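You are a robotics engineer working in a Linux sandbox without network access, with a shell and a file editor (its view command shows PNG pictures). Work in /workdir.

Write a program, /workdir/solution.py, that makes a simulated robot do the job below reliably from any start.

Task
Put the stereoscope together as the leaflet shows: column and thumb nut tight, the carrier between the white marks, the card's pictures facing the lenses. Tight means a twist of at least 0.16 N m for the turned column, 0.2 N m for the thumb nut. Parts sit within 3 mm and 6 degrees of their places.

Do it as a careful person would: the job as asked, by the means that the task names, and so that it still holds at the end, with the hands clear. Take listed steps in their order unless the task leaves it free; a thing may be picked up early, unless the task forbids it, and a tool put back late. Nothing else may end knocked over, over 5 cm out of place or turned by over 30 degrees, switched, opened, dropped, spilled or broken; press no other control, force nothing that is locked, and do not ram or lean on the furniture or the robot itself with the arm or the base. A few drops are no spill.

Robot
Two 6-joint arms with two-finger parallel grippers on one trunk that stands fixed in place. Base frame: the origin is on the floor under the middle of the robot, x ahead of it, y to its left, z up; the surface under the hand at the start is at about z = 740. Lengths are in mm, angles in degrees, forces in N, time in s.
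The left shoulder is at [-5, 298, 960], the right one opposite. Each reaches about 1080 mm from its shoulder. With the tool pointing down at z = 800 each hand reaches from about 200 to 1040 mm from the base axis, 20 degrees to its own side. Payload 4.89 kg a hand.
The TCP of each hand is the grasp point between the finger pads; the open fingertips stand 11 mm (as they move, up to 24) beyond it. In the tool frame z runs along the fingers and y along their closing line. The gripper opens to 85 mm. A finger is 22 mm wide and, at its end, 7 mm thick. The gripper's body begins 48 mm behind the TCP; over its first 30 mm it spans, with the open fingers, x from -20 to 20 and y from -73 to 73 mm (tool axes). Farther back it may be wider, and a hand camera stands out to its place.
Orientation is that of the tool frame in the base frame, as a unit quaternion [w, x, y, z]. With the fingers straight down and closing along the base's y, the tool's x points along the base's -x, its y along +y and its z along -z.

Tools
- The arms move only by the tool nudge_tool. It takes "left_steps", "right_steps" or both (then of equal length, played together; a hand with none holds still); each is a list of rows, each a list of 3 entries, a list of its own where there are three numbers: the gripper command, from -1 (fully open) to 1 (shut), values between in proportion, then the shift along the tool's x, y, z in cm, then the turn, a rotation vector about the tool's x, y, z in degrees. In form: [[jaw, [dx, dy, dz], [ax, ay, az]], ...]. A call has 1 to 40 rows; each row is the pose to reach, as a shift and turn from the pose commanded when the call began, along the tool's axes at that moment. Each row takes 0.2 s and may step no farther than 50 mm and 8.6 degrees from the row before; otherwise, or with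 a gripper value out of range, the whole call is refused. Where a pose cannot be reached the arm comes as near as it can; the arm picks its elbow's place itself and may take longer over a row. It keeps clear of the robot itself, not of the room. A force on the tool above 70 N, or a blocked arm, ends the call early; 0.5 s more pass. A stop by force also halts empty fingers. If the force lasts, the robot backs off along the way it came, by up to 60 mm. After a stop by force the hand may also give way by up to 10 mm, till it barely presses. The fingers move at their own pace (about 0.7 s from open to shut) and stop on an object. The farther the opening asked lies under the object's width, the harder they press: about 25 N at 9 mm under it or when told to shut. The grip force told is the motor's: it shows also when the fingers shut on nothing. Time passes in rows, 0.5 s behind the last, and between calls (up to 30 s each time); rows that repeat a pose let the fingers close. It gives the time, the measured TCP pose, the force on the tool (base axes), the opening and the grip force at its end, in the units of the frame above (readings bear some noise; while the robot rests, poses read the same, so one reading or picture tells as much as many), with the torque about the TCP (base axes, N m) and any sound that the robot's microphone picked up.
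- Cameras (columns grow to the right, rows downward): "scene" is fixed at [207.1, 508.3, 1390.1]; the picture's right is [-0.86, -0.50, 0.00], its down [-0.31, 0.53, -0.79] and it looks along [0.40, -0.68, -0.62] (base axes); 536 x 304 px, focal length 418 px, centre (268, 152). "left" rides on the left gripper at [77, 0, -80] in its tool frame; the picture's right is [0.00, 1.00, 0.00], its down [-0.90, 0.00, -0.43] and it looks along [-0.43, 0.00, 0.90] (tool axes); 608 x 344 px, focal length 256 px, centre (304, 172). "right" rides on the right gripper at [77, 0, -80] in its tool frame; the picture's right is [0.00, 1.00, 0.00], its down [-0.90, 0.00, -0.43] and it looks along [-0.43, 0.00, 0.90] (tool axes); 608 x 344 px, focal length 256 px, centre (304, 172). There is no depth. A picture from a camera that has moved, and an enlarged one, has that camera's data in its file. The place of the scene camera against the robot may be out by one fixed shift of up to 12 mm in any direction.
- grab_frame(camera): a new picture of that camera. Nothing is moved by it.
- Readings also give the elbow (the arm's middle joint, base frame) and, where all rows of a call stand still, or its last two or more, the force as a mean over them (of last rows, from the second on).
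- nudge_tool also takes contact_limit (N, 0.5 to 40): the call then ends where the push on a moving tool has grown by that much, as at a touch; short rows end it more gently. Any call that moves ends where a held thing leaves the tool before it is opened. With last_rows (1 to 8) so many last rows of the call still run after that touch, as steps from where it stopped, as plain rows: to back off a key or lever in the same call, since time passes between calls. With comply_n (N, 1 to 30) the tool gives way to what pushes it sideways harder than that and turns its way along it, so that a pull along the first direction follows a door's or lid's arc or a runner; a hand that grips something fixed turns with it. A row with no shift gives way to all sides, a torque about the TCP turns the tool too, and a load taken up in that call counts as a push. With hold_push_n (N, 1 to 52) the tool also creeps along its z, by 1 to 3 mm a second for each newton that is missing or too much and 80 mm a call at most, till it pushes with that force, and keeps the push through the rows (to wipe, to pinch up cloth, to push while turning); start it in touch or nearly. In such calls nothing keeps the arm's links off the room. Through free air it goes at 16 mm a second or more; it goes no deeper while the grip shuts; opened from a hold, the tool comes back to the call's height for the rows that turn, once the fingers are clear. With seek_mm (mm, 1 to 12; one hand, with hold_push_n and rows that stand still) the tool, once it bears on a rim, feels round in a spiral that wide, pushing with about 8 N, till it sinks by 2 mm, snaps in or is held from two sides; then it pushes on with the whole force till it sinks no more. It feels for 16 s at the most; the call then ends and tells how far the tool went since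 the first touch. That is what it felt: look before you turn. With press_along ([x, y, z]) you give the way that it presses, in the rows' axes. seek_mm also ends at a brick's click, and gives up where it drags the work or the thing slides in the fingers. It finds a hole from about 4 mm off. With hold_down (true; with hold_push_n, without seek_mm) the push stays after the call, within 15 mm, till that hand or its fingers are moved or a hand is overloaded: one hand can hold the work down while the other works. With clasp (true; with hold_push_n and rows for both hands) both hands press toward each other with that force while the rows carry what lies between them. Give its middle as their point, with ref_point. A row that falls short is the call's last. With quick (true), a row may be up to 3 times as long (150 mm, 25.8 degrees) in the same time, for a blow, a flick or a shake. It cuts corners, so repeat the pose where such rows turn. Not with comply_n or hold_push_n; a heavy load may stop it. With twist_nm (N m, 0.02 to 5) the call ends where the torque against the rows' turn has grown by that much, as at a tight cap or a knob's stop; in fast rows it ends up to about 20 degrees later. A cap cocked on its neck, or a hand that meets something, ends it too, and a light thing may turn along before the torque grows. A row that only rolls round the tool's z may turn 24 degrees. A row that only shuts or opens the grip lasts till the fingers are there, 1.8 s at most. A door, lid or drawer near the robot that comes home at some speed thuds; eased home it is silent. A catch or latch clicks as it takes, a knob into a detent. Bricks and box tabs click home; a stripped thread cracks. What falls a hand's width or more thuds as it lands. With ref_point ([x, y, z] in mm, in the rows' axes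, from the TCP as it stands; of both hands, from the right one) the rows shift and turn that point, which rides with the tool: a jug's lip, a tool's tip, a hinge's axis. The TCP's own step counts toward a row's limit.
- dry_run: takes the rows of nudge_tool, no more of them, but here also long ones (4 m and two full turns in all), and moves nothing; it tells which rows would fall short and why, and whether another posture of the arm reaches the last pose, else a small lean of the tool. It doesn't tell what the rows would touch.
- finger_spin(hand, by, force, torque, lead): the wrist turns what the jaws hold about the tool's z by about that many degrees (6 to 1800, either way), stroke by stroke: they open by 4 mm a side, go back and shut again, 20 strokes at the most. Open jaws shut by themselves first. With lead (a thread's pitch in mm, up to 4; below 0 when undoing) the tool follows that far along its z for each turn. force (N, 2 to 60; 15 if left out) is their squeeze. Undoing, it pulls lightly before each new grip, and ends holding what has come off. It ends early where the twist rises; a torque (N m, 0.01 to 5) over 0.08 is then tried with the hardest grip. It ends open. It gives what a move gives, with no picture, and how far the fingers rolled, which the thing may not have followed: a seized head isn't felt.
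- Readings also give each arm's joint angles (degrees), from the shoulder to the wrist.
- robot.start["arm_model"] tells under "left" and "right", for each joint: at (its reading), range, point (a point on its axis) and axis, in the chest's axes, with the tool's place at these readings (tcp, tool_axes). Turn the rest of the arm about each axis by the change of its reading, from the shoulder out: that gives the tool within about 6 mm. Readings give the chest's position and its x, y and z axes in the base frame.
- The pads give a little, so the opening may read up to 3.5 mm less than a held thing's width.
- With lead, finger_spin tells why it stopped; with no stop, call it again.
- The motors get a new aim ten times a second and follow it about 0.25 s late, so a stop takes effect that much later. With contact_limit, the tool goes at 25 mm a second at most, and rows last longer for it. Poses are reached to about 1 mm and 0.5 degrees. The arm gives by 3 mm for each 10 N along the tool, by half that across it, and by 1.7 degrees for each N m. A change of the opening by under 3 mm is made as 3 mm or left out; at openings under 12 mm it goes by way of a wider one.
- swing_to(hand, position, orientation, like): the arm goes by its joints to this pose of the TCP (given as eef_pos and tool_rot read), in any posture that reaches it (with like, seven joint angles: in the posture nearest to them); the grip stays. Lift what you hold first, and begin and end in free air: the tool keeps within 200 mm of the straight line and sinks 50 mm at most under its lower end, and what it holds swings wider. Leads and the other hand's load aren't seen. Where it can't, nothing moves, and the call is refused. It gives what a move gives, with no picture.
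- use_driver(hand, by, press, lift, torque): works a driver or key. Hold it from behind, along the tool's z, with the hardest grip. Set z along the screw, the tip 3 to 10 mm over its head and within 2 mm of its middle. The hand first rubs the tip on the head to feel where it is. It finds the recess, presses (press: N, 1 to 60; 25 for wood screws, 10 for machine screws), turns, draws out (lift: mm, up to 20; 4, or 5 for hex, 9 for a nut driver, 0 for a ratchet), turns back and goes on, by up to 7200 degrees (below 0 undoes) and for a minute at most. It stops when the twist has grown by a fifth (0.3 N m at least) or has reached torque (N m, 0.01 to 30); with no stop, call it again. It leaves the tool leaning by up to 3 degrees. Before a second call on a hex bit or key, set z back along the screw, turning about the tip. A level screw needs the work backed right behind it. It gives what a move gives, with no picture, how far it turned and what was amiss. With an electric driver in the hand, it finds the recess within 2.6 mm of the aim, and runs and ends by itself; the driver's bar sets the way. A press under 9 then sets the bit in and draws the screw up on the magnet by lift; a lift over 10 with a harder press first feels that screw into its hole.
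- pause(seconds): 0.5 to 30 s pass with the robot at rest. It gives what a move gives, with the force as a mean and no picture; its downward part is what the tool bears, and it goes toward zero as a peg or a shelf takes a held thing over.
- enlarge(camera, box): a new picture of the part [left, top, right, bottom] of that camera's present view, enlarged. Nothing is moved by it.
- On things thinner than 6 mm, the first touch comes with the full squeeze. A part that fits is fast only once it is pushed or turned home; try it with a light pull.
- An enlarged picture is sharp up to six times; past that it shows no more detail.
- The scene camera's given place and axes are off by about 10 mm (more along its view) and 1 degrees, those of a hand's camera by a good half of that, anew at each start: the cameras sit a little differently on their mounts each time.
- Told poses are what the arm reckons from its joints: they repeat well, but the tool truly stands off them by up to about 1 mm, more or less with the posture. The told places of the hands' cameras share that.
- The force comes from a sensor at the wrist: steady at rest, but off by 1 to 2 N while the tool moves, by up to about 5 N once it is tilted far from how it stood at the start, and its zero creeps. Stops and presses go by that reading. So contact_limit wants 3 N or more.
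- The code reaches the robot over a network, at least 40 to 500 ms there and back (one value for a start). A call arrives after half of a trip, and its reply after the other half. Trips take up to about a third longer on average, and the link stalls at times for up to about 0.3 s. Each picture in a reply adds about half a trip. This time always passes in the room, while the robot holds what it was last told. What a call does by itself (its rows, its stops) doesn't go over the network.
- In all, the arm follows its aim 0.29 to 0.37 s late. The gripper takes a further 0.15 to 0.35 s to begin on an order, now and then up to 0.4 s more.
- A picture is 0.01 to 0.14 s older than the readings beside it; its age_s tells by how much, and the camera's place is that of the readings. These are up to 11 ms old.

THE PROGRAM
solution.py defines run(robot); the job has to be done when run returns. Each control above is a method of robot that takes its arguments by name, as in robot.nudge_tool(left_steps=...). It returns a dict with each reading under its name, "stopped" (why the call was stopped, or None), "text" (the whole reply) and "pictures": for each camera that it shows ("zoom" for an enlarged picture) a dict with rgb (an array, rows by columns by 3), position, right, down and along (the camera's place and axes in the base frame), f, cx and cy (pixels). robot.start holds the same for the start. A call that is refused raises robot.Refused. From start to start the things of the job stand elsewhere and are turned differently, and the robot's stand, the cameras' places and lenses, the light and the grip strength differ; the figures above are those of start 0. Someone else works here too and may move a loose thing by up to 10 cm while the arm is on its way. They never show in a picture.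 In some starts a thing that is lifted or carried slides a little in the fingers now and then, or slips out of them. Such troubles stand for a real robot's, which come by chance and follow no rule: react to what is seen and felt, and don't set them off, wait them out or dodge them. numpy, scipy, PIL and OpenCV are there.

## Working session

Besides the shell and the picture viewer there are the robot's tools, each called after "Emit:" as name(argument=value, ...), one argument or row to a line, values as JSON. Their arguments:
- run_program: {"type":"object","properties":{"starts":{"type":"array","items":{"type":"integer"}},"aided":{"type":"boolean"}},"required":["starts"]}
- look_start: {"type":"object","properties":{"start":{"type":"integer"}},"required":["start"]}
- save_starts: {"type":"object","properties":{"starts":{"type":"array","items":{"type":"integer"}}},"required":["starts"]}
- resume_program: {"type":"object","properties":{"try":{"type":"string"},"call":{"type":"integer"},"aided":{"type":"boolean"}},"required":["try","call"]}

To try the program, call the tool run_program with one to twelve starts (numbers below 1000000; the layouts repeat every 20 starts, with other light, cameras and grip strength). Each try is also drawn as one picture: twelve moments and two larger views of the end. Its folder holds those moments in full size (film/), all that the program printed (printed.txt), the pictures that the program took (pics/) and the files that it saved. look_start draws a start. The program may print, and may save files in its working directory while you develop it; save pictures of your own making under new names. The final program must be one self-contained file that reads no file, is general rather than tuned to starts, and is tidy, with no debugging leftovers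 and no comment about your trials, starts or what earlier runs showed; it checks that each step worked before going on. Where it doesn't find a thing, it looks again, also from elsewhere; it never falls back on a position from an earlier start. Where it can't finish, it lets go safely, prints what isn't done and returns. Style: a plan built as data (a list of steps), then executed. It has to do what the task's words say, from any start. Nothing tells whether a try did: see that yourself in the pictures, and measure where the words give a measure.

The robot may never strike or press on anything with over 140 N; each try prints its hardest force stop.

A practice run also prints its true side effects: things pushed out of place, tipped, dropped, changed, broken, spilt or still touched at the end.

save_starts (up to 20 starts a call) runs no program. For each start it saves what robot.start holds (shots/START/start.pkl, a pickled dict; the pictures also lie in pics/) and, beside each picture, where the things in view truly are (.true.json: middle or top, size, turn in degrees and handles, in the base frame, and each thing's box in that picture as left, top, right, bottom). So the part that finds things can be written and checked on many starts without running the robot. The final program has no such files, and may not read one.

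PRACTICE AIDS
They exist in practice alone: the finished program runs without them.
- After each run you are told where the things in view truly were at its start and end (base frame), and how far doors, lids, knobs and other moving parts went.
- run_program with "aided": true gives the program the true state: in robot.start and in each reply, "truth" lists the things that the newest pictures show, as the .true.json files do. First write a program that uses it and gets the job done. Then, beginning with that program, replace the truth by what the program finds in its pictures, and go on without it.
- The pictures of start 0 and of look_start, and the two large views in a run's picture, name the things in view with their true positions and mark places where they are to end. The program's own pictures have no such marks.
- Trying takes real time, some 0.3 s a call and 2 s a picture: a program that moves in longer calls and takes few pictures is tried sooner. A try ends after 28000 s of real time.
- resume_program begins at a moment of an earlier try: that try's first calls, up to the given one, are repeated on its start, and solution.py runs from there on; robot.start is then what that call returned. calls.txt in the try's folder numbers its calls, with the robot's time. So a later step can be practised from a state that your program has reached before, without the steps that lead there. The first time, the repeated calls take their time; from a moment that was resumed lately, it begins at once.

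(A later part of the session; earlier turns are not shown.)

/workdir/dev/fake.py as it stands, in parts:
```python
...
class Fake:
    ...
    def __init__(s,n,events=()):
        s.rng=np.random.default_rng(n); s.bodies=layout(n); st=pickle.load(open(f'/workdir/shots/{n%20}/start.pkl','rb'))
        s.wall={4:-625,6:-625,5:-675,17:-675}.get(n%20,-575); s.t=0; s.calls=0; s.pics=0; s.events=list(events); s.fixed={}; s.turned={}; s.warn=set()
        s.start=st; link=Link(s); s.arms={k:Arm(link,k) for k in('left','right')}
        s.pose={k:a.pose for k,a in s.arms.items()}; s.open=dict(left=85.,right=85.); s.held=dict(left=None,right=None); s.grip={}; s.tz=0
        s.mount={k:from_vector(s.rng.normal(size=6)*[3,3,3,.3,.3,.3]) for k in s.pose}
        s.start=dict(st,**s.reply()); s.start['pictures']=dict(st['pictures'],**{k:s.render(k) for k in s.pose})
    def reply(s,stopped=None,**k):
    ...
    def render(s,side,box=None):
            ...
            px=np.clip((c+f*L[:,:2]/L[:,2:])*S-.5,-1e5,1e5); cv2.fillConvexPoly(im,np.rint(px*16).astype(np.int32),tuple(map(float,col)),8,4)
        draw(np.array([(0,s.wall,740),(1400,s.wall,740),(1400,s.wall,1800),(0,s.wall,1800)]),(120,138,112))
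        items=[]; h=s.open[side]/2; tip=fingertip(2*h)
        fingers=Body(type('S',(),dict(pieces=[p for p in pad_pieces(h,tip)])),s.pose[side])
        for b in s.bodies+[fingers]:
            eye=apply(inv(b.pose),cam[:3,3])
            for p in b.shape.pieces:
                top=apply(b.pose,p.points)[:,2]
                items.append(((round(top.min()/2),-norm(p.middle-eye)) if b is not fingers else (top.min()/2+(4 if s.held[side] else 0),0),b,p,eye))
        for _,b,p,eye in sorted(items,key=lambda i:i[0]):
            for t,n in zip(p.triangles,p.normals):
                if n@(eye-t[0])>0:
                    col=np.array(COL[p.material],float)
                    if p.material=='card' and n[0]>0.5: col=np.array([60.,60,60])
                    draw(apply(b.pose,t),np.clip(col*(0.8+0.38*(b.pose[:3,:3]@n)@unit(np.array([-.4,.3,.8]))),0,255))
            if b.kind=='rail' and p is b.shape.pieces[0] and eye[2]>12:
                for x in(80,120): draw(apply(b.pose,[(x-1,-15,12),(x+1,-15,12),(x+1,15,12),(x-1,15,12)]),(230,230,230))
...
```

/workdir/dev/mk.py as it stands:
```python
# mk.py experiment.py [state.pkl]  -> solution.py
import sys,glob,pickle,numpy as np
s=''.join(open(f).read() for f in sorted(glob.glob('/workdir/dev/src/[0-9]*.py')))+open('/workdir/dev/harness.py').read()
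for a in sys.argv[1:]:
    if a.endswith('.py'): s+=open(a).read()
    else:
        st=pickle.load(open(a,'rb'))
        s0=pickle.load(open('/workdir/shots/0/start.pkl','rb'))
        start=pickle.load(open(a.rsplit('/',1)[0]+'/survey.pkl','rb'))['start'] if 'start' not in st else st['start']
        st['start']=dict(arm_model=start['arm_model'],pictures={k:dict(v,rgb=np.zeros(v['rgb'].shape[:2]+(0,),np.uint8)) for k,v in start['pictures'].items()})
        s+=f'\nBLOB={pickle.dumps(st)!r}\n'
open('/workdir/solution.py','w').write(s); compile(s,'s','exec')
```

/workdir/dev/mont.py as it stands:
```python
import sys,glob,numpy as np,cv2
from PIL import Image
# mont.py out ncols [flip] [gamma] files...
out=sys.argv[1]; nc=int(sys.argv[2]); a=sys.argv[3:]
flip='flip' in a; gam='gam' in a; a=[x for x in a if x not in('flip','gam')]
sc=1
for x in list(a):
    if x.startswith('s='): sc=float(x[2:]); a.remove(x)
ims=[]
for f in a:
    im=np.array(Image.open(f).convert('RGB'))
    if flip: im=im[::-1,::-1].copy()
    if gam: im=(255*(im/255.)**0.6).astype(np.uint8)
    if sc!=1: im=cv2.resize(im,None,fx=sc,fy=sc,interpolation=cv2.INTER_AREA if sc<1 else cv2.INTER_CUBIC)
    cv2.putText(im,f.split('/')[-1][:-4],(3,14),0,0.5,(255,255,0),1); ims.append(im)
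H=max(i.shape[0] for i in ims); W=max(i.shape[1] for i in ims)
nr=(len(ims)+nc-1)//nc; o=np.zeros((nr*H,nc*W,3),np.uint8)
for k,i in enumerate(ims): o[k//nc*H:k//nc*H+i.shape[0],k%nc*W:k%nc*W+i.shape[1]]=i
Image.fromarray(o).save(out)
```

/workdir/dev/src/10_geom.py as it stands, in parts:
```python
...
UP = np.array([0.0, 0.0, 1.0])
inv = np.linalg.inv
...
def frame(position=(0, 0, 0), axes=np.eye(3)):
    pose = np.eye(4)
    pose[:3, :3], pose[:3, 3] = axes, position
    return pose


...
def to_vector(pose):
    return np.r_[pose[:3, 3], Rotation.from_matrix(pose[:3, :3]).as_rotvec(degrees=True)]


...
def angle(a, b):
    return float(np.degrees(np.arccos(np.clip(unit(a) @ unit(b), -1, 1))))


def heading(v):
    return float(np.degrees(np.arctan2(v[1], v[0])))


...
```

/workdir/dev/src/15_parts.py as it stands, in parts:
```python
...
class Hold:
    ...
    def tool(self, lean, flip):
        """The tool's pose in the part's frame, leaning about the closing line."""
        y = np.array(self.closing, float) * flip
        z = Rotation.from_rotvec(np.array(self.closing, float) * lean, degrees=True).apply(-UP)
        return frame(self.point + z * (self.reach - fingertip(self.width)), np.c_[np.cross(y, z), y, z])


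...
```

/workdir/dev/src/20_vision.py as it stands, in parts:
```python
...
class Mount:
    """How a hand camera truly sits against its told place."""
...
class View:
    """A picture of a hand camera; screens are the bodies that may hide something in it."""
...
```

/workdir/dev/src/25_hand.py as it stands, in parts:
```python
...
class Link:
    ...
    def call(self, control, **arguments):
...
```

```bash
cd /workdir && sed -i "s/s.start=dict(st,\*\*s.reply()); s.start\['pictures'\]=dict(st\['pictures'\],\*\*{k:s.render(k) for k in s.pose})/pics={k:s.render(k) for k in s.pose}; s.start=dict(st,**s.reply()); s.start['pictures']=dict(st['pictures'],**pics)/" dev/fake.py && python3 dev/fake.py 1 /workdir/solution.py 2>&1 | cut -c1-200 | grep -v '^  call' | tail -70
```

```text
   lowered [ 0.16 -0.07  0.2  -0.02 -0.    0.01] from [-0.02  0.03 12.5 ]
  fit#32 hood n=1 share=0.92 d=[-0.07 -0.05  0.25 -0.05  0.03  0.05] at=[515.27 -68.64 873.49] yaw=-61.4 tilt=0.1
   truth [('slide rail', [577.0, -181.0, 872.0], -61, 0), ('eye hood', [515.0, -68.0, 904.0], -61, 0)]
===== board t 280.4 call 134
  fit#33 rail n=2 share=0.89 d=[ 0.19  0.01 -0.06  0.05 -0.04  0.09] at=[ 572.03 -172.03  861.41] yaw=-61.3 tilt=0.2
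0.1746813946412009 right (0, 0, 69) 5 lean 0.0
  fit#34 board n=1 share=0.81 d=[ 0.1  -0.08  0.4  -0.03 -0.06 -0.03] at=[798.13 -88.1  740.4 ] yaw=129.0 tilt=0.1
  fit#35 board n=2 share=0.78 d=[-0.14  0.04 -0.16 -0.03 -0.05 -0.01] at=[798.03 -88.08 740.24] yaw=129.0 tilt=0.1
  fit#36 board n=3 share=0.79 d=[ 0.02 -0.02  0.05  0.01 -0.01  0.  ] at=[798.05 -88.09 740.29] yaw=129.0 tilt=0.1
   took board opening 13.0 miss [-0.09  0.06  0.17 -0.05 -0.02  0.02] force [0 0 0]
  fit#37 board n=1 share=0.79 d=[ 0.09  0.01 -0.12 -0.   -0.   -0.06] at=[ 0.2   0.01 88.  ] yaw=89.9 tilt=180.0
  fit#38 board n=1 share=0.68 d=[ 0.04 -0.01 -0.02 -0.11 -0.01  0.  ] at=[ 0.23  0.13 87.98] yaw=89.9 tilt=179.9
   grip change [ 0.12  0.03  0.02 -0.01 -0.11 -0.  ] 0.68
  fit#39 rail n=3 share=0.84 d=[-0.1   0.   -0.09  0.14 -0.1  -0.05] at=[ 571.95 -172.    861.33] yaw=-61.4 tilt=0.3
   lowered [-0.07 -0.01  0.11  0.02 -0.   -0.03] from [ 0.02 -0.05 12.51]
  fit#40 board n=1 share=0.63 d=[-0.15 -0.08  0.28 -0.   -0.14  0.07] at=[531.13 -97.54 873.56] yaw=118.7 tilt=0.1
   truth [('slide rail', [577.0, -181.0, 872.0], -61, 0), ('lens board', [531.0, -97.0, 910.0], -61, 0)]
===== lens 1 t 321.0 call 156
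  fit#41 board n=2 share=0.79 d=[ 0.17  0.03 -0.42 -0.08  0.03  0.01] at=[531.28 -97.57 873.14] yaw=118.7 tilt=0.1
1.0876378109524865 right (0, 0, 60) 4 lean 11.999999999999988
  fit#42 lens n=1 share=0.67 d=[ 0.17  0.16  0.06  0.17 -0.41 -0.14] at=[ 737.41 -398.74  746.06] yaw=168.9 tilt=0.4
  fit#43 lens n=2 share=0.74 d=[ 0.26  0.05  0.15  0.15 -0.41  0.02] at=[ 737.91 -398.61  746.21] yaw=168.9 tilt=0.9
  fit#44 lens n=3 share=0.80 d=[-0.35  0.06  0.1   0.2   0.66  0.09] at=[ 737.17 -398.43  746.31] yaw=169.0 tilt=0.5
   took lens opening 5.2 miss [-0.43  0.24  0.2   0.71  0.03  0.21] force [0 0 0]
  fit#45 lens n=1 share=0.79 d=[ 0.68 -0.   -0.71 -0.61  0.34 -0.12] at=[-11.05   0.67  78.13] yaw=89.9 tilt=168.3
  fit#46 lens n=1 share=0.83 d=[ 0.28 -0.02 -0.35 -0.11  0.01 -0.06] at=[-10.76   0.77  77.78] yaw=89.8 tilt=168.3
   grip change [ 0.11  0.21  0.4   0.01 -0.12  0.03] 0.83
  fit#47 board n=3 share=0.75 d=[-0.01  0.   -0.05  0.02 -0.   -0.01] at=[531.28 -97.56 873.09] yaw=118.7 tilt=0.1
   lowered [ 0.   -0.   54.27 -0.05  0.02 -0.01] from [ 0.   -0.   56.57]
   felt [-0.78 -0.6   0.27 -0.05  0.02 -0.01]
  fit#48 lens n=1 share=0.89 d=[-0.88  0.48  0.16  0.   -0.01  0.11] at=[ 504.07 -112.31  893.5 ] yaw=118.8 tilt=0.1
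   truth [('lens board', [531.0, -97.0, 910.0], -61, 0), ('framed lens', [504.0, -112.0, 926.0], -61, 0), ('framed lens', [719.0, -487.0, 779.0], -11, 0)]
===== lens 2 t 367.4 call 181
  fit#49 board n=2 share=0.75 d=[ 0.01 -0.    0.03 -0.05 -0.02  0.03] at=[531.3  -97.59 873.12] yaw=118.7 tilt=0.2
1.6824902213086657 right (0, 0, 60) 4 lean 24.000000000000004
  fit#50 lens n=1 share=0.71 d=[ 0.01 -0.43  0.07 -0.46  0.06 -0.49] at=[ 718.98 -487.7   746.07] yaw=168.5 tilt=0.5
  fit#51 lens n=2 share=0.75 d=[-0.01  0.19  0.16 -0.04 -0.04  0.14] at=[ 718.99 -487.52  746.23] yaw=168.6 tilt=0.5
  fit#52 lens n=3 share=0.78 d=[-0.01  0.16  0.1   0.26 -0.    0.09] at=[ 718.99 -487.22  746.33] yaw=168.7 tilt=0.2
   took lens opening 5.1 miss [ 0.2  -0.2   0.23 -0.    0.26  0.1 ] force [0 0 0]
  fit#53 lens n=1 share=0.71 d=[ 0.48 -0.06 -0.43  0.01 -0.33 -0.07] at=[-24.79  -0.04  74.18] yaw=89.9 tilt=155.4
  fit#54 lens n=1 share=0.76 d=[ 0.21 -0.02 -0.26  0.   -0.03 -0.02] at=[-24.61  -0.06  73.9 ] yaw=89.9 tilt=155.4
   grip change [-0.02  0.05  0.33 -0.03 -0.01  0.02] 0.76
  fit#55 board n=3 share=0.71 d=[-0.02  0.01 -0.08 -0.    0.02  0.01] at=[531.26 -97.59 873.03] yaw=118.7 tilt=0.2
   lowered [ 0.03  0.14  0.24 -0.07 -0.01  0.07] from [ 0.02 -0.09 56.54]
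  fit#56 lens n=1 share=0.90 d=[ 0.17  0.19  0.21 -0.    0.    0.29] at=[558.45 -82.5  893.49] yaw=119.1 tilt=0.1
   truth [('lens board', [531.0, -97.0, 910.0], -61, 0), ('framed lens', [504.0, -112.0, 926.0], -61, 0), ('framed lens', [558.0, -83.0, 926.0], -61, 0)]
===== fin t 416.4 call 205
  fit#57 rail n=2 share=0.90 d=[ 0.18 -0.09  0.36 -0.02  0.04  0.06] at=[ 572.11 -172.09  861.69] yaw=-61.3 tilt=0.3
0.3407195719017136 right (0, 0, 46) 12 lean 0.0
  fit#58 fin n=1 share=0.83 d=[ 0.03  0.13  0.19  0.    0.01 -0.1 ] at=[ 748.02 -217.87  740.19] yaw=86.9 tilt=0.0
  fit#59 fin n=2 share=0.85 d=[-0.02 -0.12 -0.06  0.   -0.    0.03] at=[ 748.   -217.99  740.12] yaw=86.9 tilt=0.0
  fit#60 fin n=3 share=0.88 d=[-0.01 -0.06 -0.01 -0.   -0.    0.01] at=[ 748.   -218.05  740.11] yaw=86.9 tilt=0.0
   took fin opening 5.1 miss [-0.44 -0.11 -0.02  0.07 -0.01  0.06] force [0 0 0]
  fit#61 fin n=1 share=0.79 d=[ 0.51 -0.02 -0.47 -0.09 -0.33 -0.06] at=[ 0.72  0.04 57.83] yaw=179.9 tilt=179.7
  fit#62 fin n=1 share=0.25 d=[-0.03  0.1  -0.03  0.25  0.21  0.09] at=[ 0.84 -0.03 57.8 ] yaw=-180.0 tilt=179.8
  fit#63 fin n=1 share=0.25 d=[-0.02  0.08 -0.05  0.2   0.2   0.07] at=[ 0.84 -0.01 57.78] yaw=-180.0 tilt=179.8
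FAKE END 1 placed 7 sim 455 calls 225 pics 74 cpu 38 ['hand hits nut']
Traceback (most recent call last):
  File "/workdir/dev/fake.py", line 169, in <module>
    try: runpy.run_path(sys.argv[2])['run'](r)
         ~~~~~~~~~~~~~~~~~~~~~~~~~~~~~~~~~~^^^
  File "/workdir/solution.py", line 1239, in run
    do_step(b,st,h)
    ~~~~~~~^^^^^^^^
  File "/workdir/solution.py", line 1216, in do_step
    b.check_grip(R,v)
    ~~~~~~~~~~~~^^^^^
  File "/workdir/solution.py", line 1029, in check_grip
    raise Trouble(f'the {arm.held.kind} is not in the hand as it was taken')
<run_path>.Trouble: the fin is not in the hand as it was taken
```

```bash
cd /workdir && sed -i "s/            raise Trouble(f'the {arm.held.kind} is not in the hand as it was taken')/            return print('   LOW SHARE in hand')/" dev/src/50_job.py && sed -i "s/(top.min()\/2+(4 if s.held\[side\] else 0),0)/(top.min()\/2+(0 if s.held[side] is not None else 99),0)/; s/items.append(((round(top.min()\/2),-norm(p.middle-eye)) if b is not fingers/items.append(((round(top.min()\/2)+(999 if b is s.held[side] else 0),-norm(p.middle-eye)) if b is not fingers/" dev/fake.py && python3 dev/mk.py dev/e6.py && python3 dev/fake.py 1 /workdir/solution.py 2>&1 | cut -c1-200 | grep -v '^  call\|fit#' | tail -12
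```

```text
   took carrier opening 21.0 miss [ 0.07 -0.23  0.06  0.06  0.05 -0.02] force [0 0 0]
   grip change [ 0.01 -0.01  0.06 -0.03 -0.01  0.  ] 0.87
   lowered [ 0.02  0.16  0.41  0.06 -0.03 -0.01] from [ 0.06  0.02 14.41]
   truth [('slide rail', [577.0, -181.0, 872.0], -61, 0), ('card carrier', [620.0, -260.0, 890.0], -61, 0)]
===== card t 507.6 call 251
1.3478429643534113 right (0, 30, 78) 10 lean 11.999999999999988
   took card opening 1.0 miss [-0.15 -0.13 -0.15  0.27  0.16 -0.05] force [0 0 0]
   grip change [ 0.   -0.11  0.08 -0.43 -0.06 -0.09] 0.74
   lowered [ 0.2   0.12 32.62  0.09 -0.07 -0.  ] from [ 0.2   0.12 36.42]
   felt [-2.24  0.44 -1.38  0.09 -0.07 -0.  ]
   truth [('card carrier', [620.0, -260.0, 890.0], -61, 0), ('stereo card', [620.0, -260.0, 930.0], -241, 0)]
FAKE END 1 placed 10 sim 563 calls 280 pics 91 cpu 42 ['hand hits nut']
```

Emit:
run_program(
  starts=[1],
  aided=true,
)

```text
start 1: the program crashed; ended at 303 s after 137 calls; force stops 0; side effects: stereo nut is still touched; picture: runs/015_start1/film.png
truly, at the start (base frame, mm): iron foot middle [572.0, -172.0, 759.0], turned -26.0 degrees; slide rail middle [912.0, -205.0, 751.0], turned -90.0 degrees; eye hood middle [574.0, 179.0, 771.0], turned 109.0 degrees; lens board middle [798.0, -88.0, 777.0], turned -51.0 degrees; framed lens middle [737.0, -399.0, 779.0], turned -11.0 degrees; framed lens middle [719.0, -487.0, 779.0], turned -11.0 degrees; dividing fin middle [748.0, -218.0, 770.0], turned 87.0 degrees; card carrier middle [827.0, 80.0, 769.0], turned -27.0 degrees; stereo card middle [797.0, -457.0, 790.0], turned -11.0 degrees; turned column middle [632.0, -306.0, 799.0], turned -74.0 degrees; thumb nut middle [534.0, -302.0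, 747.0], turned -98.0 degrees; new wheel middle [655.0, 325.0, 764.0], turned -90.0 degrees; peg board middle [730.0, 325.0, 752.0], turned -90.0 degrees; corroded wheel middle [805.0, 325.0, 764.0], turned -90.0 degrees
truly, at the end (base frame, mm): iron foot middle [572.0, -171.0, 759.0], turned -26.0 degrees; slide rail middle [578.0, -180.0, 871.0], turned -60.0 degrees; eye hood middle [574.0, 179.0, 771.0], turned 109.0 degrees; lens board middle [798.0, -88.0, 777.0], turned -51.0 degrees; framed lens middle [737.0, -399.0, 779.0], turned -11.0 degrees; framed lens middle [719.0, -487.0, 779.0], turned -11.0 degrees; dividing fin middle [748.0, -218.0, 770.0], turned 87.0 degrees; card carrier middle [827.0, 80.0, 769.0], turned -27.0 degrees; stereo card middle [797.0, -457.0, 790.0], turned -11.0 degrees; turned column middle [572.0, -171.0, 825.0], turned 120.0 degrees; thumb nut middle [572.0, -171.0, 887.0], turned 83.0 degrees; slotted holder middle [763.0, -450.0, 748.0], turned -101.0 degrees
lt=0.0
   took nut opening 26.9 miss [ 0.06  0.77  0.69 -0.09  0.11 -0.25] force [-0.4  0.2  0.7]
  fit#21 nut n=1 share=0.89 d=[-1.03  0.03  1.13  0.11 -0.73  0.01] at=[-1.26  0.01 27.7 ] yaw=-180.0 tilt=179.1
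  call128 t=282.1 nudge_tool {'quick': False} pos=[566.7, -185.1, 922.5] F=[-0.2, -0.4, -0.5] T=[0.05, -0.01, 0.01] o=26.9 | None | []
  call129 t=284.1 nudge_tool {'quick': False} pos=[570.9, -170.4, 922.7] F=[-0.1, -0.1, -0.6] T=[0.0, -0.03, 0.0] o=26.9 | None | []
  fit#22 nut n=1 share=0.82 d=[-0.16 -0.01  0.27  0.11 -0.46  0.01] at=[-1.5  -0.02 27.96] yaw=-180.0 tilt=178.7
   grip change [ 0.24 -0.03 -0.26 -0.11 -0.46 -0.  ] 0.82
  fit#23 rail n=3 share=0.88 d=[ 0.03 -0.06 -0.05  0.05  0.13  0.04] at=[ 571.78 -169.9   859.6 ] yaw=-60.3 tilt=0.1
  call136 t=293.8 nudge_tool {'contact_limit': 3.5} pos=[572.1, -169.6, 910.6] F=[-0.2, -0.1, 0.1] T=[-0.01, -0.04, 0.01] o=26.9 | stopped in row 4 (right hand): the force on the tool changed by as much as was asked; the commanded pose now lies on the row's line, as far along as the tool got | ["stopped in row 4 (right hand): the force on the tool changed by as much as was asked; the commanded pose now lies on the row's line, as far along as the tool got"]
   lowered [-0.28 -0.35 12.42 -0.24  0.1   0.17] from [-0.43  0.04 14.12]
  call137 t=302.6 nudge_tool {'hold_push_n': 6, 'seek_mm': 3, 'press_along': [-0.003735596555571999, 0.004247541265543322, 0.9999840017278134]} pos=[572.2, -171.4, 905.9] F=[-2.2, 0.9, 1.0] T=[0.03, 0.05, -0.02] o=26.9 | stopped in row 2 (right hand): it sank and bears again, or is held from two sides; the commanded pose is now the measured one | ['the right tool went since the first touch: [0.0, -1.8, -4.5]', 'stopped in row 2 (right hand): it sank and bears again, or is held from two sides; the commanded pose is now the measured one']
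   felt [-0.26  1.72  7.72  0.38 -0.66  0.05]
Traceback (most recent call last):
  File "solution.py", line 1239, in run
    do_step(b,st,h)
    ~~~~~~~^^^^^^^^
  File "solution.py", line 1220, in do_step
    finish_step(b,st,seat,g.hold)
    ~~~~~~~~~~~^^^^^^^^^^^^^^^^^^
  File "solution.py", line 1227, in finish_step
    if left>allowed: raise Trouble('not in')
                     ^^^^^^^^^^^^^^^^^^^^^^^
<run_path>.Trouble: not in
```

```bash
cd /workdir; cat > dev/log.sh <<'EOF'
#!/bin/bash
sed -e "s/| \[.*//" -e "s/stopped in row \([0-9]*\) (right hand): /STOP \1 /" -e "s/; the commanded.*//" -e "s/, 'ref_point'[^]]*]//" -e "s/, 'press_along'[^]]*]//" -e "s/the force on the tool changed by as much as was asked/contact/" -e 's/nudge_tool //' -e 's/ | None *$//' "$1/printed.txt" | grep -v "{'quick'" | cut -c1-170
EOF
chmod +x dev/log.sh; dev/log.sh runs/015_start1 | head -90
```

```text
[0.7138245299922718, 0.7233710031547133] [ 3.34 -2.48 -2.69  0.32  0.18 -0.02]
[(np.float64(6.68), 300), (np.float64(7.15), 330), (np.float64(15.3), 120), (np.float64(15.63), 30), (np.float64(15.85), 0), (np.float64(16.29), 210), (np.float64(25.15),
heading 300 13.081801414489746
===== column t 29.9 call 18
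  fit#1 foot n=3 share=0.71 d=[-1.03  1.4  -1.72  0.08  0.07  0.49] at=[ 570.94 -170.58  738.28] yaw=-25.5 tilt=0.1
[0.7079416744200153, 0.7179958053567133, 0.7842730956951972] [ 3.34 -3.22 -2.37 -0.11  0.2   0.03] [ 571.07 -170.63  739.43]
0.011063907652262152 right (0, 0, 75) 18 lean 0.0
  fit#2 column n=1 share=0.66 d=[-0.83  1.04 -0.34 -0.04  0.07  0.13] at=[ 631.1  -305.01  739.66] yaw=-13.9 tilt=0.1
  fit#3 column n=2 share=0.71 d=[-0.14 -0.12 -0.62 -0.    0.04  0.17] at=[ 630.92 -305.13  739.04] yaw=-13.7 tilt=0.1
  call30 t=68.2 {'contact_limit': 5} pos=[631.1, -304.9, 819.1] F=[0.2, -0.2, 0.3] T=[0.04, 0.0, 0.02] o=44.5
  fit#4 column n=3 share=0.75 d=[-0.04 -0.21 -0.91  0.03 -0.04 -0.38] at=[ 630.92 -305.31  738.13] yaw=-14.1 tilt=0.1
   took column opening 28.8 miss [ 1.21 -0.12 -0.57 -0.01  0.53 -0.19] force [0.2 0.3 0.6]
  fit#5 column n=1 share=0.80 d=[-0.73 -0.03  0.97 -0.06  0.28  0.  ] at=[-2.38  0.03 82.03] yaw=-180.0 tilt=179.7
  fit#6 column n=1 share=0.75 d=[ 0.09 -0.14  0.06  0.23 -0.06  0.04] at=[-2.36 -0.37 82.08] yaw=-180.0 tilt=179.6
   grip change [-0.02 -0.4  -0.05 -0.23 -0.06 -0.04] 0.75
  fit#7 foot n=4 share=0.78 d=[ 0.03 -0.03 -0.06  0.02 -0.02 -0.  ] at=[ 571.1  -170.65  739.37] yaw=-25.8 tilt=0.1
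  call47 t=98.5 {'contact_limit': 3.5} pos=[572.9, -171.6, 849.1] F=[1.0, -2.1, -2.2] T=[-0.02, -0.01, 0.04] o=28.8 | STOP 10 contact
   lowered [-0.56  0.66  2.67  0.08 -0.06  0.19] from [-0.5   0.17 14.27]
  call48 t=105.0 {'hold_push_n': 10, 'twist_nm': 0.14} pos=[572.4, -170.7, 848.0] F=[-0.7, -5.0, 10.0] T=[0.2, 0.43, 0.04] o=28.8
   turned 320.5514942824302 twist 0.0 z 848.0
  call56 t=125.7 {'hold_push_n': 10, 'twist_nm': 0.14} pos=[571.9, -171.2, 846.9] F=[-2.0, -0.1, 9.6] T=[0.0, 0.07, 0.05] o=29.1
   turned 640.5612369575576 twist 0.030000000000000002 z 846.9
  call64 t=146.0 {'hold_push_n': 10, 'twist_nm': 0.14} pos=[571.3, -171.8, 845.8] F=[-2.2, -1.4, 10.1] T=[-0.02, 0.14, 0.03] o=29.1
   turned 960.5367438899057 twist 0.019999999999999997 z 845.8
  call72 t=162.5 {'hold_push_n': 10, 'twist_nm': 0.14} pos=[571.7, -172.4, 845.7] F=[-0.8, 0.2, 0.8] T=[0.02, 0.01, -0.17] o=29.1 | STOP 10 the torque grew by the amount 
  call73 t=163.9 {'hold_push_n': 12} pos=[571.6, -172.4, 845.7] F=[-4.2, -1.5, 17.0] T=[-0.02, 0.14, 0.22] o=29.1
  call74 t=165.3 {'hold_push_n': 12} pos=[571.5, -172.3, 845.7] F=[-2.9, -1.0, 12.1] T=[-0.03, 0.13, 0.28] o=29.1
   turned 1073.9000217648334 twist 0.28 z 845.7
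  fit#8 column n=1 share=0.81 d=[-0.02  0.05 -0.97  0.19 -0.04  0.88] at=[ 571.14 -170.56  764.4 ] yaw=173.2 tilt=0.2
   truth [('iron foot', [572.0, -171.0, 759.0], -26.0, 0), ('turned column', [572.0, -171.0, 825.0], 120.0, 0)]
===== rail t 169.3 call 77
  fit#9 column n=2 share=0.78 d=[-0.05  0.47 -0.64  0.01 -0.02  0.32] at=[ 571.1  -170.08  763.76] yaw=173.6 tilt=0.2
0.6007915090003892 right (12, 0, 8) 5.5 lean 0.0
  fit#10 rail n=1 share=0.82 d=[-1.44  0.82 -0.09 -0.02  0.    0.11] at=[ 910.54 -194.19  739.91] yaw=-89.9 tilt=0.0
  fit#11 rail n=2 share=0.82 d=[ 0.06  0.1  -0.21  0.01 -0.    0.01] at=[ 910.6  -194.09  739.7 ] yaw=-89.9 tilt=0.0
  call88 t=192.2 {'contact_limit': 5} pos=[910.4, -205.8, 764.7] F=[-0.1, 0.1, 0.5] T=[-0.01, -0.01, 0.01] o=46.7
  fit#12 rail n=3 share=0.81 d=[ 0.02  0.09 -0.09 -0.01 -0.   -0.  ] at=[ 910.62 -194.    739.61] yaw=-89.9 tilt=0.0
   took rail opening 32.0 miss [ 1.05 -0.75  0.31  0.01 -0.37 -0.18] force [-0.2  0.1  0.7]
  fit#13 rail n=1 share=0.80 d=[ 0.68  0.08  0.04 -0.01  0.04  0.14] at=[11.8   0.11 25.46] yaw=-179.9 tilt=179.6
  fit#14 rail n=1 share=0.85 d=[-0.2  -0.06  0.56  0.12  0.33  0.02] at=[11.65  0.04 25.96] yaw=-179.8 tilt=179.3
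   grip change [ 0.16 -0.07 -0.49 -0.12  0.33 -0.02] 0.85
  fit#15 column n=3 share=0.75 d=[-0.    0.01  0.01 -0.02  0.    0.71] at=[ 571.09 -170.1   763.77] yaw=174.3 tilt=0.2
  call104 t=218.0 {'contact_limit': 3.5} pos=[577.4, -179.8, 908.9] F=[0.0, -0.1, 0.2] T=[-0.06, -0.02, 0.02] o=32.0 | STOP 4 contact
   lowered [ 0.37  0.94 24.64  0.43  0.08 -0.3 ] from [-0.01  0.84 25.35]
  call105 t=238.0 {'hold_push_n': 6, 'seek_mm': 3} pos=[578.2, -180.8, 885.8] F=[0.1, -5.0, 7.2] T=[-0.09, 0.06, 0.06] o=32.0
   felt [ 1.74  1.07  1.5   0.03 -0.14 -0.97]
  fit#16 rail n=1 share=0.82 d=[-1.21  1.42 -0.39  0.04  0.04 -0.05] at=[ 571.6  -169.91  859.89] yaw=-60.3 tilt=0.1
   truth [('slide rail', [578.0, -180.0, 871.0], -60.0, 0), ('turned column', [572.0, -171.0, 825.0], 120.0, 0)]
===== nut t 241.9 call 108
  fit#17 rail n=2 share=0.89 d=[ 0.18  0.08 -0.24 -0.1   0.01 -0.05] at=[ 571.79 -169.85  859.63] yaw=-60.3 tilt=0.2
0.1706275172127306 right (0, 0, 9) 5.5 lean 0.0
  fit#18 nut n=1 share=0.84 d=[-1.17  1.37 -0.05  0.    0.   -0.12] at=[ 532.83 -300.63  739.95] yaw=-8.1 tilt=0.0
  fit#19 nut n=2 share=0.86 d=[-0.04  0.06 -0.15  0.   -0.    0.14] at=[ 532.79 -300.56  739.8 ] yaw=-8.0 tilt=0.0
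  call119 t=264.5 {'contact_limit': 5} pos=[533.3, -300.5, 767.2] F=[-0.1, 0.1, 0.7] T=[-0.02, -0.03, 0.01] o=40.3
  fit#20 nut n=3 share=0.87 d=[-0.04 -0.02 -0.12 -0.   -0.   -0.38] at=[ 532.75 -300.58  739.67] yaw=-8.4 tilt=0.0
   took nut opening 26.9 miss [ 0.06  0.77  0.69 -0.09  0.11 -0.25] force [-0.4  0.2  0.7]
  fit#21 nut n=1 share=0.89 d=[-1.03  0.03  1.13  0.11 -0.73  0.01] at=[-1.26  0.01 27.7 ] yaw=-180.0 tilt=179.1
  fit#22 nut n=1 share=0.82 d=[-0.16 -0.01  0.27  0.11 -0.46  0.01] at=[-1.5  -0.02 27.96] yaw=-180.0 tilt=178.7
   grip change [ 0.24 -0.03 -0.26 -0.11 -0.46 -0.  ] 0.82
  fit#23 rail n=3 share=0.88 d=[ 0.03 -0.06 -0.05  0.05  0.13  0.04] at=[ 571.78 -169.9   859.6 ] yaw=-60.3 tilt=0.1
  call136 t=293.8 {'contact_limit': 3.5} pos=[572.1, -169.6, 910.6] F=[-0.2, -0.1, 0.1] T=[-0.01, -0.04, 0.01] o=26.9 | STOP 4 contact
   lowered [-0.28 -0.35 12.42 -0.24  0.1   0.17] from [-0.43  0.04 14.12]
  call137 t=302.6 {'hold_push_n': 6, 'seek_mm': 3} pos=[572.2, -171.4, 905.9] F=[-2.2, 0.9, 1.0] T=[0.03, 0.05, -0.02] o=26.9 | STOP 2 it sank and bears again, or is held
   felt [-0.26  1.72  7.72  0.38 -0.66  0.05]
Traceback (most recent call last):
  File "solution.py", line 1239, in run
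    do_step(b,st,h)
    ~~~~~~~^^^^^^^^
  File "solution.py", line 1220, in do_step
    finish_step(b,st,seat,g.hold)
    ~~~~~~~~~~~^^^^^^^^^^^^^^^^^^
  File "solution.py", line 1227, in finish_step
    if left>allowed: raise Trouble('not in')
                     ^^^^^^^^^^^^^^^^^^^^^^^
<run_path>.Trouble: not in
```

```bash
cd /workdir && cat > dev/t5.py <<'EOF'
exec(open('/workdir/dev/tools.py').read())
for s in range(0,6):
    d=pickle.load(open(f'shots/{s}/start.pkl','rb'))
    w,x,y,z=d['right_tool_rot']; T=frame(d['right_eef_pos'],Rotation.from_quat([x,y,z,w]).as_matrix())
    v=View(d['pictures']['right'],Mount()); print(s,to_vector(inv(T)@v.tool),v.f)
print(d['pictures']['right'].keys(),{k:v for k,v in d['pictures']['right'].items() if k!='rgb'})
EOF
python3 dev/t5.py; grep -c . runs/015_start1/calls.txt; sed -n 28,58p runs/015_start1/calls.txt | tr '\n' ';'; ls runs/015_start1 | head -50 | tr '\n' ' '; cat runs/015_start1/pics/$(ls runs/015_start1/pics | grep json | sed -n 20p)
```

```text
0 [-0.56 -0.48  0.24 -0.07  0.07 -0.14] 255.5
1 [ 0.59  0.85  0.49 -0.08 -0.01  0.05] 255.5
2 [-0.39 -0.62  0.01 -0.02 -0.06  0.11] 255.5
3 [ 0.73  0.6   0.13  0.1   0.02 -0.1 ] 255.5
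4 [ 1.54  1.06  1.04 -0.09  0.03  0.05] 255.5
5 [-0.59 -0.89  0.01  0.03  0.12  0.02] 255.5
dict_keys(['position', 'right', 'down', 'along', 'f', 'cx', 'cy', 'age_s', 'rgb']) {'position': array([ 343.9, -597.6, 1135.6]), 'right': array([-0.,  1., -0.]), 'down': array([0.9 , 0.  , 0.43]), 'along': array([ 0.43, -0.  , -0.9 ]), 'f': 255.5, 'cx': 304.0, 'cy': 172.0, 'age_s': 0.036}
137
28 62.6 s nudge_tool;29 63.0 s enlarge;30 68.2 s nudge_tool;31 69.7 s nudge_tool;32 71.1 s nudge_tool;33 72.5 s nudge_tool;34 73.9 s nudge_tool;35 74.3 s enlarge;36 76.9 s nudge_tool;37 77.3 s enlarge;38 79.9 s nudge_tool;39 85.8 s nudge_tool;40 87.8 s nudge_tool;41 88.1 s enlarge;42 90.2 s nudge_tool;43 91.6 s nudge_tool;44 92.9 s nudge_tool;45 94.2 s nudge_tool;46 95.7 s nudge_tool;47 98.5 s nudge_tool;48 105.0 s nudge_tool;49 107.0 s nudge_tool;50 110.8 s nudge_tool;51 112.4 s nudge_tool;52 113.8 s nudge_tool;53 115.2 s nudge_tool;54 116.6 s nudge_tool;55 119.0 s nudge_tool;56 125.7 s nudge_tool;57 127.9 s nudge_tool;58 131.7 s nudge_tool;calls.txt film film.png fit001.jpg fit002.jpg fit003.jpg fit004.jpg fit005.jpg fit006.jpg fit007.jpg fit008.jpg fit009.jpg fit010.jpg fit011.jpg fit012.jpg fit013.jpg fit014.jpg fit015.jpg fit016.jpg fit017.jpg fit018.jpg fit019.jpg fit020.jpg fit021.jpg fit022.jpg fit023.jpg pics printed.txt solution.py state_018_before_column.pkl state_041_hover_column.pkl state_077_before_rail.pkl state_098_hover_rail.pkl state_108_before_nut.pkl state_130_hover_nut.pkl survey.pkl {"position": [530.8, -237.2, 990.3], "right": [-0.8539, 0.5206, -0.001], "down": [0.4693, 0.7705, 0.4316], "along": [0.2254, 0.3681, -0.9021], "f": 706.1, "cx": 323.3, "cy": 166.5, "age_s": 0.037}
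```

```bash
cd /workdir && python3 dev/mont.py dev/t.png 3 s=0.85 $(for i in 001 002 004 005 009 012 013 015 017 020 021 023; do echo runs/015_start1/fit$i.jpg; done)
```

```text
(no output)
```

View /workdir/dev/t.png

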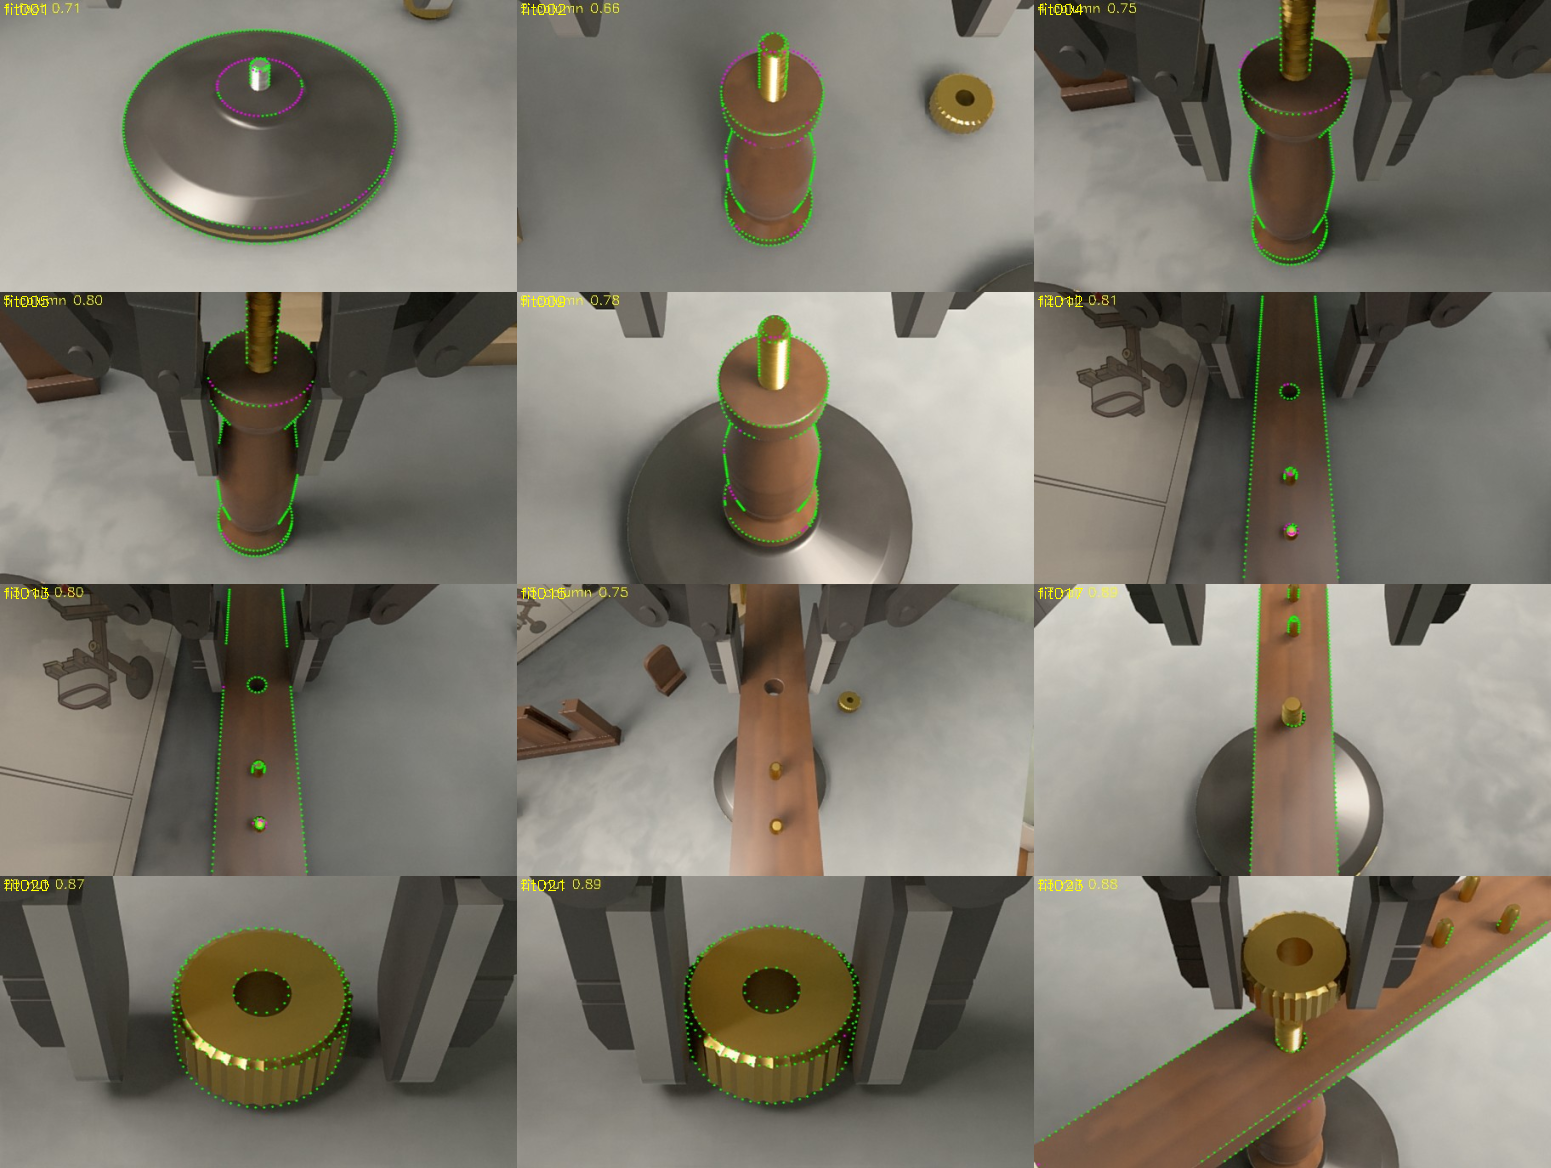

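```bash
cd /workdir && ls runs/015_start1/pics | head -8 | tr '\n' ' '; cat > dev/t5.py <<'EOF'
exec(open('/workdir/dev/tools.py').read())
import re
run='runs/015_start1'
pos={int(m[1]):eval(m[2]) for m in re.finditer(r'call(\d+) .*?pos=(\[.*?\])',open(run+'/printed.txt').read())}
calls=[l.split() for l in open(run+'/calls.txt')]
pics=[int(c[0]) for c in calls if c[-1] in('enlarge','grab_frame')]
fs=[f for f in sorted(glob.glob(run+'/pics/*.json')) if 'true' not in f and '000_' not in f]
print(len(pics),len(fs))
for n,f in zip(pics,fs):
    if n-1 in pos:
        p=json.load(open(f)); p['rgb']=np.zeros((4,4,3),np.uint8); v=View(p,Mount())
        print(n,pos[n-1],'base',v.tool[:3,3]-pos[n-1],'heading',round(heading(v.tool[:3,0])),'lean',round(angle(v.tool[:3,2],-UP)))
EOF
python3 dev/t5.py
```

```text
000_left.json 000_left.png 000_right.json 000_right.png 000_scene.json 000_scene.png 005_zoom.json 005_zoom.png 32 32
8 [429.8, -379.9, 1089.8] base [-0.39  0.74 -0.09] heading 180 lean 0
10 [700.2, -380.6, 1090.2] base [-0.56  0.94 -0.25] heading -180 lean 12
12 [700.0, -149.9, 1089.5] base [-0.33  0.91 -0.43] heading 180 lean 12
14 [640.0, 80.5, 1089.1] base [-0.76  0.46 -0.1 ] heading 180 lean 12
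16 [430.4, 79.0, 1089.5] base [-0.39  1.06 -0.5 ] heading 180 lean 0
18 [430.1, -149.6, 1089.9] base [-0.45  0.91 -0.15] heading -180 lean 0
20 [557.0, -172.4, 869.4] base [-0.35  0.91 -0.35] heading -180 lean 0
22 [579.1, -160.1, 868.8] base [-0.76  1.1  -0.43] heading 60 lean 0
24 [545.8, -128.0, 857.4] base [-0.72  0.75 -0.28] heading 120 lean 20
26 [638.3, -294.8, 906.1] base [-0.65  0.93 -0.57] heading 60 lean 0
41 [571.8, -171.2, 871.7] base [-0.65  0.84 -0.16] heading -8 lean 1
79 [564.7, -182.4, 930.0] base [-0.76  1.05 -0.06] heading -120 lean 0
81 [583.7, -171.0, 930.3] base [-0.35  1.13 -0.46] heading 0 lean 0
83 [912.4, -226.5, 874.8] base [-0.66  0.63 -0.37] heading -90 lean 0
98 [576.3, -181.4, 921.9] base [-0.29  0.74 -0.45] heading 120 lean 0
110 [564.6, -160.3, 977.7] base [-0.25  0.84 -0.38] heading 120 lean 0
113 [578.8, -184.3, 977.7] base [-0.68  1.38 -0.47] heading -60 lean 0
115 [541.0, -313.5, 857.4] base [-0.43  1.14 -0.07] heading -60 lean 0
130 [570.9, -170.4, 922.7] base [-0.55  0.74 -0.16] heading -7 lean 0
```

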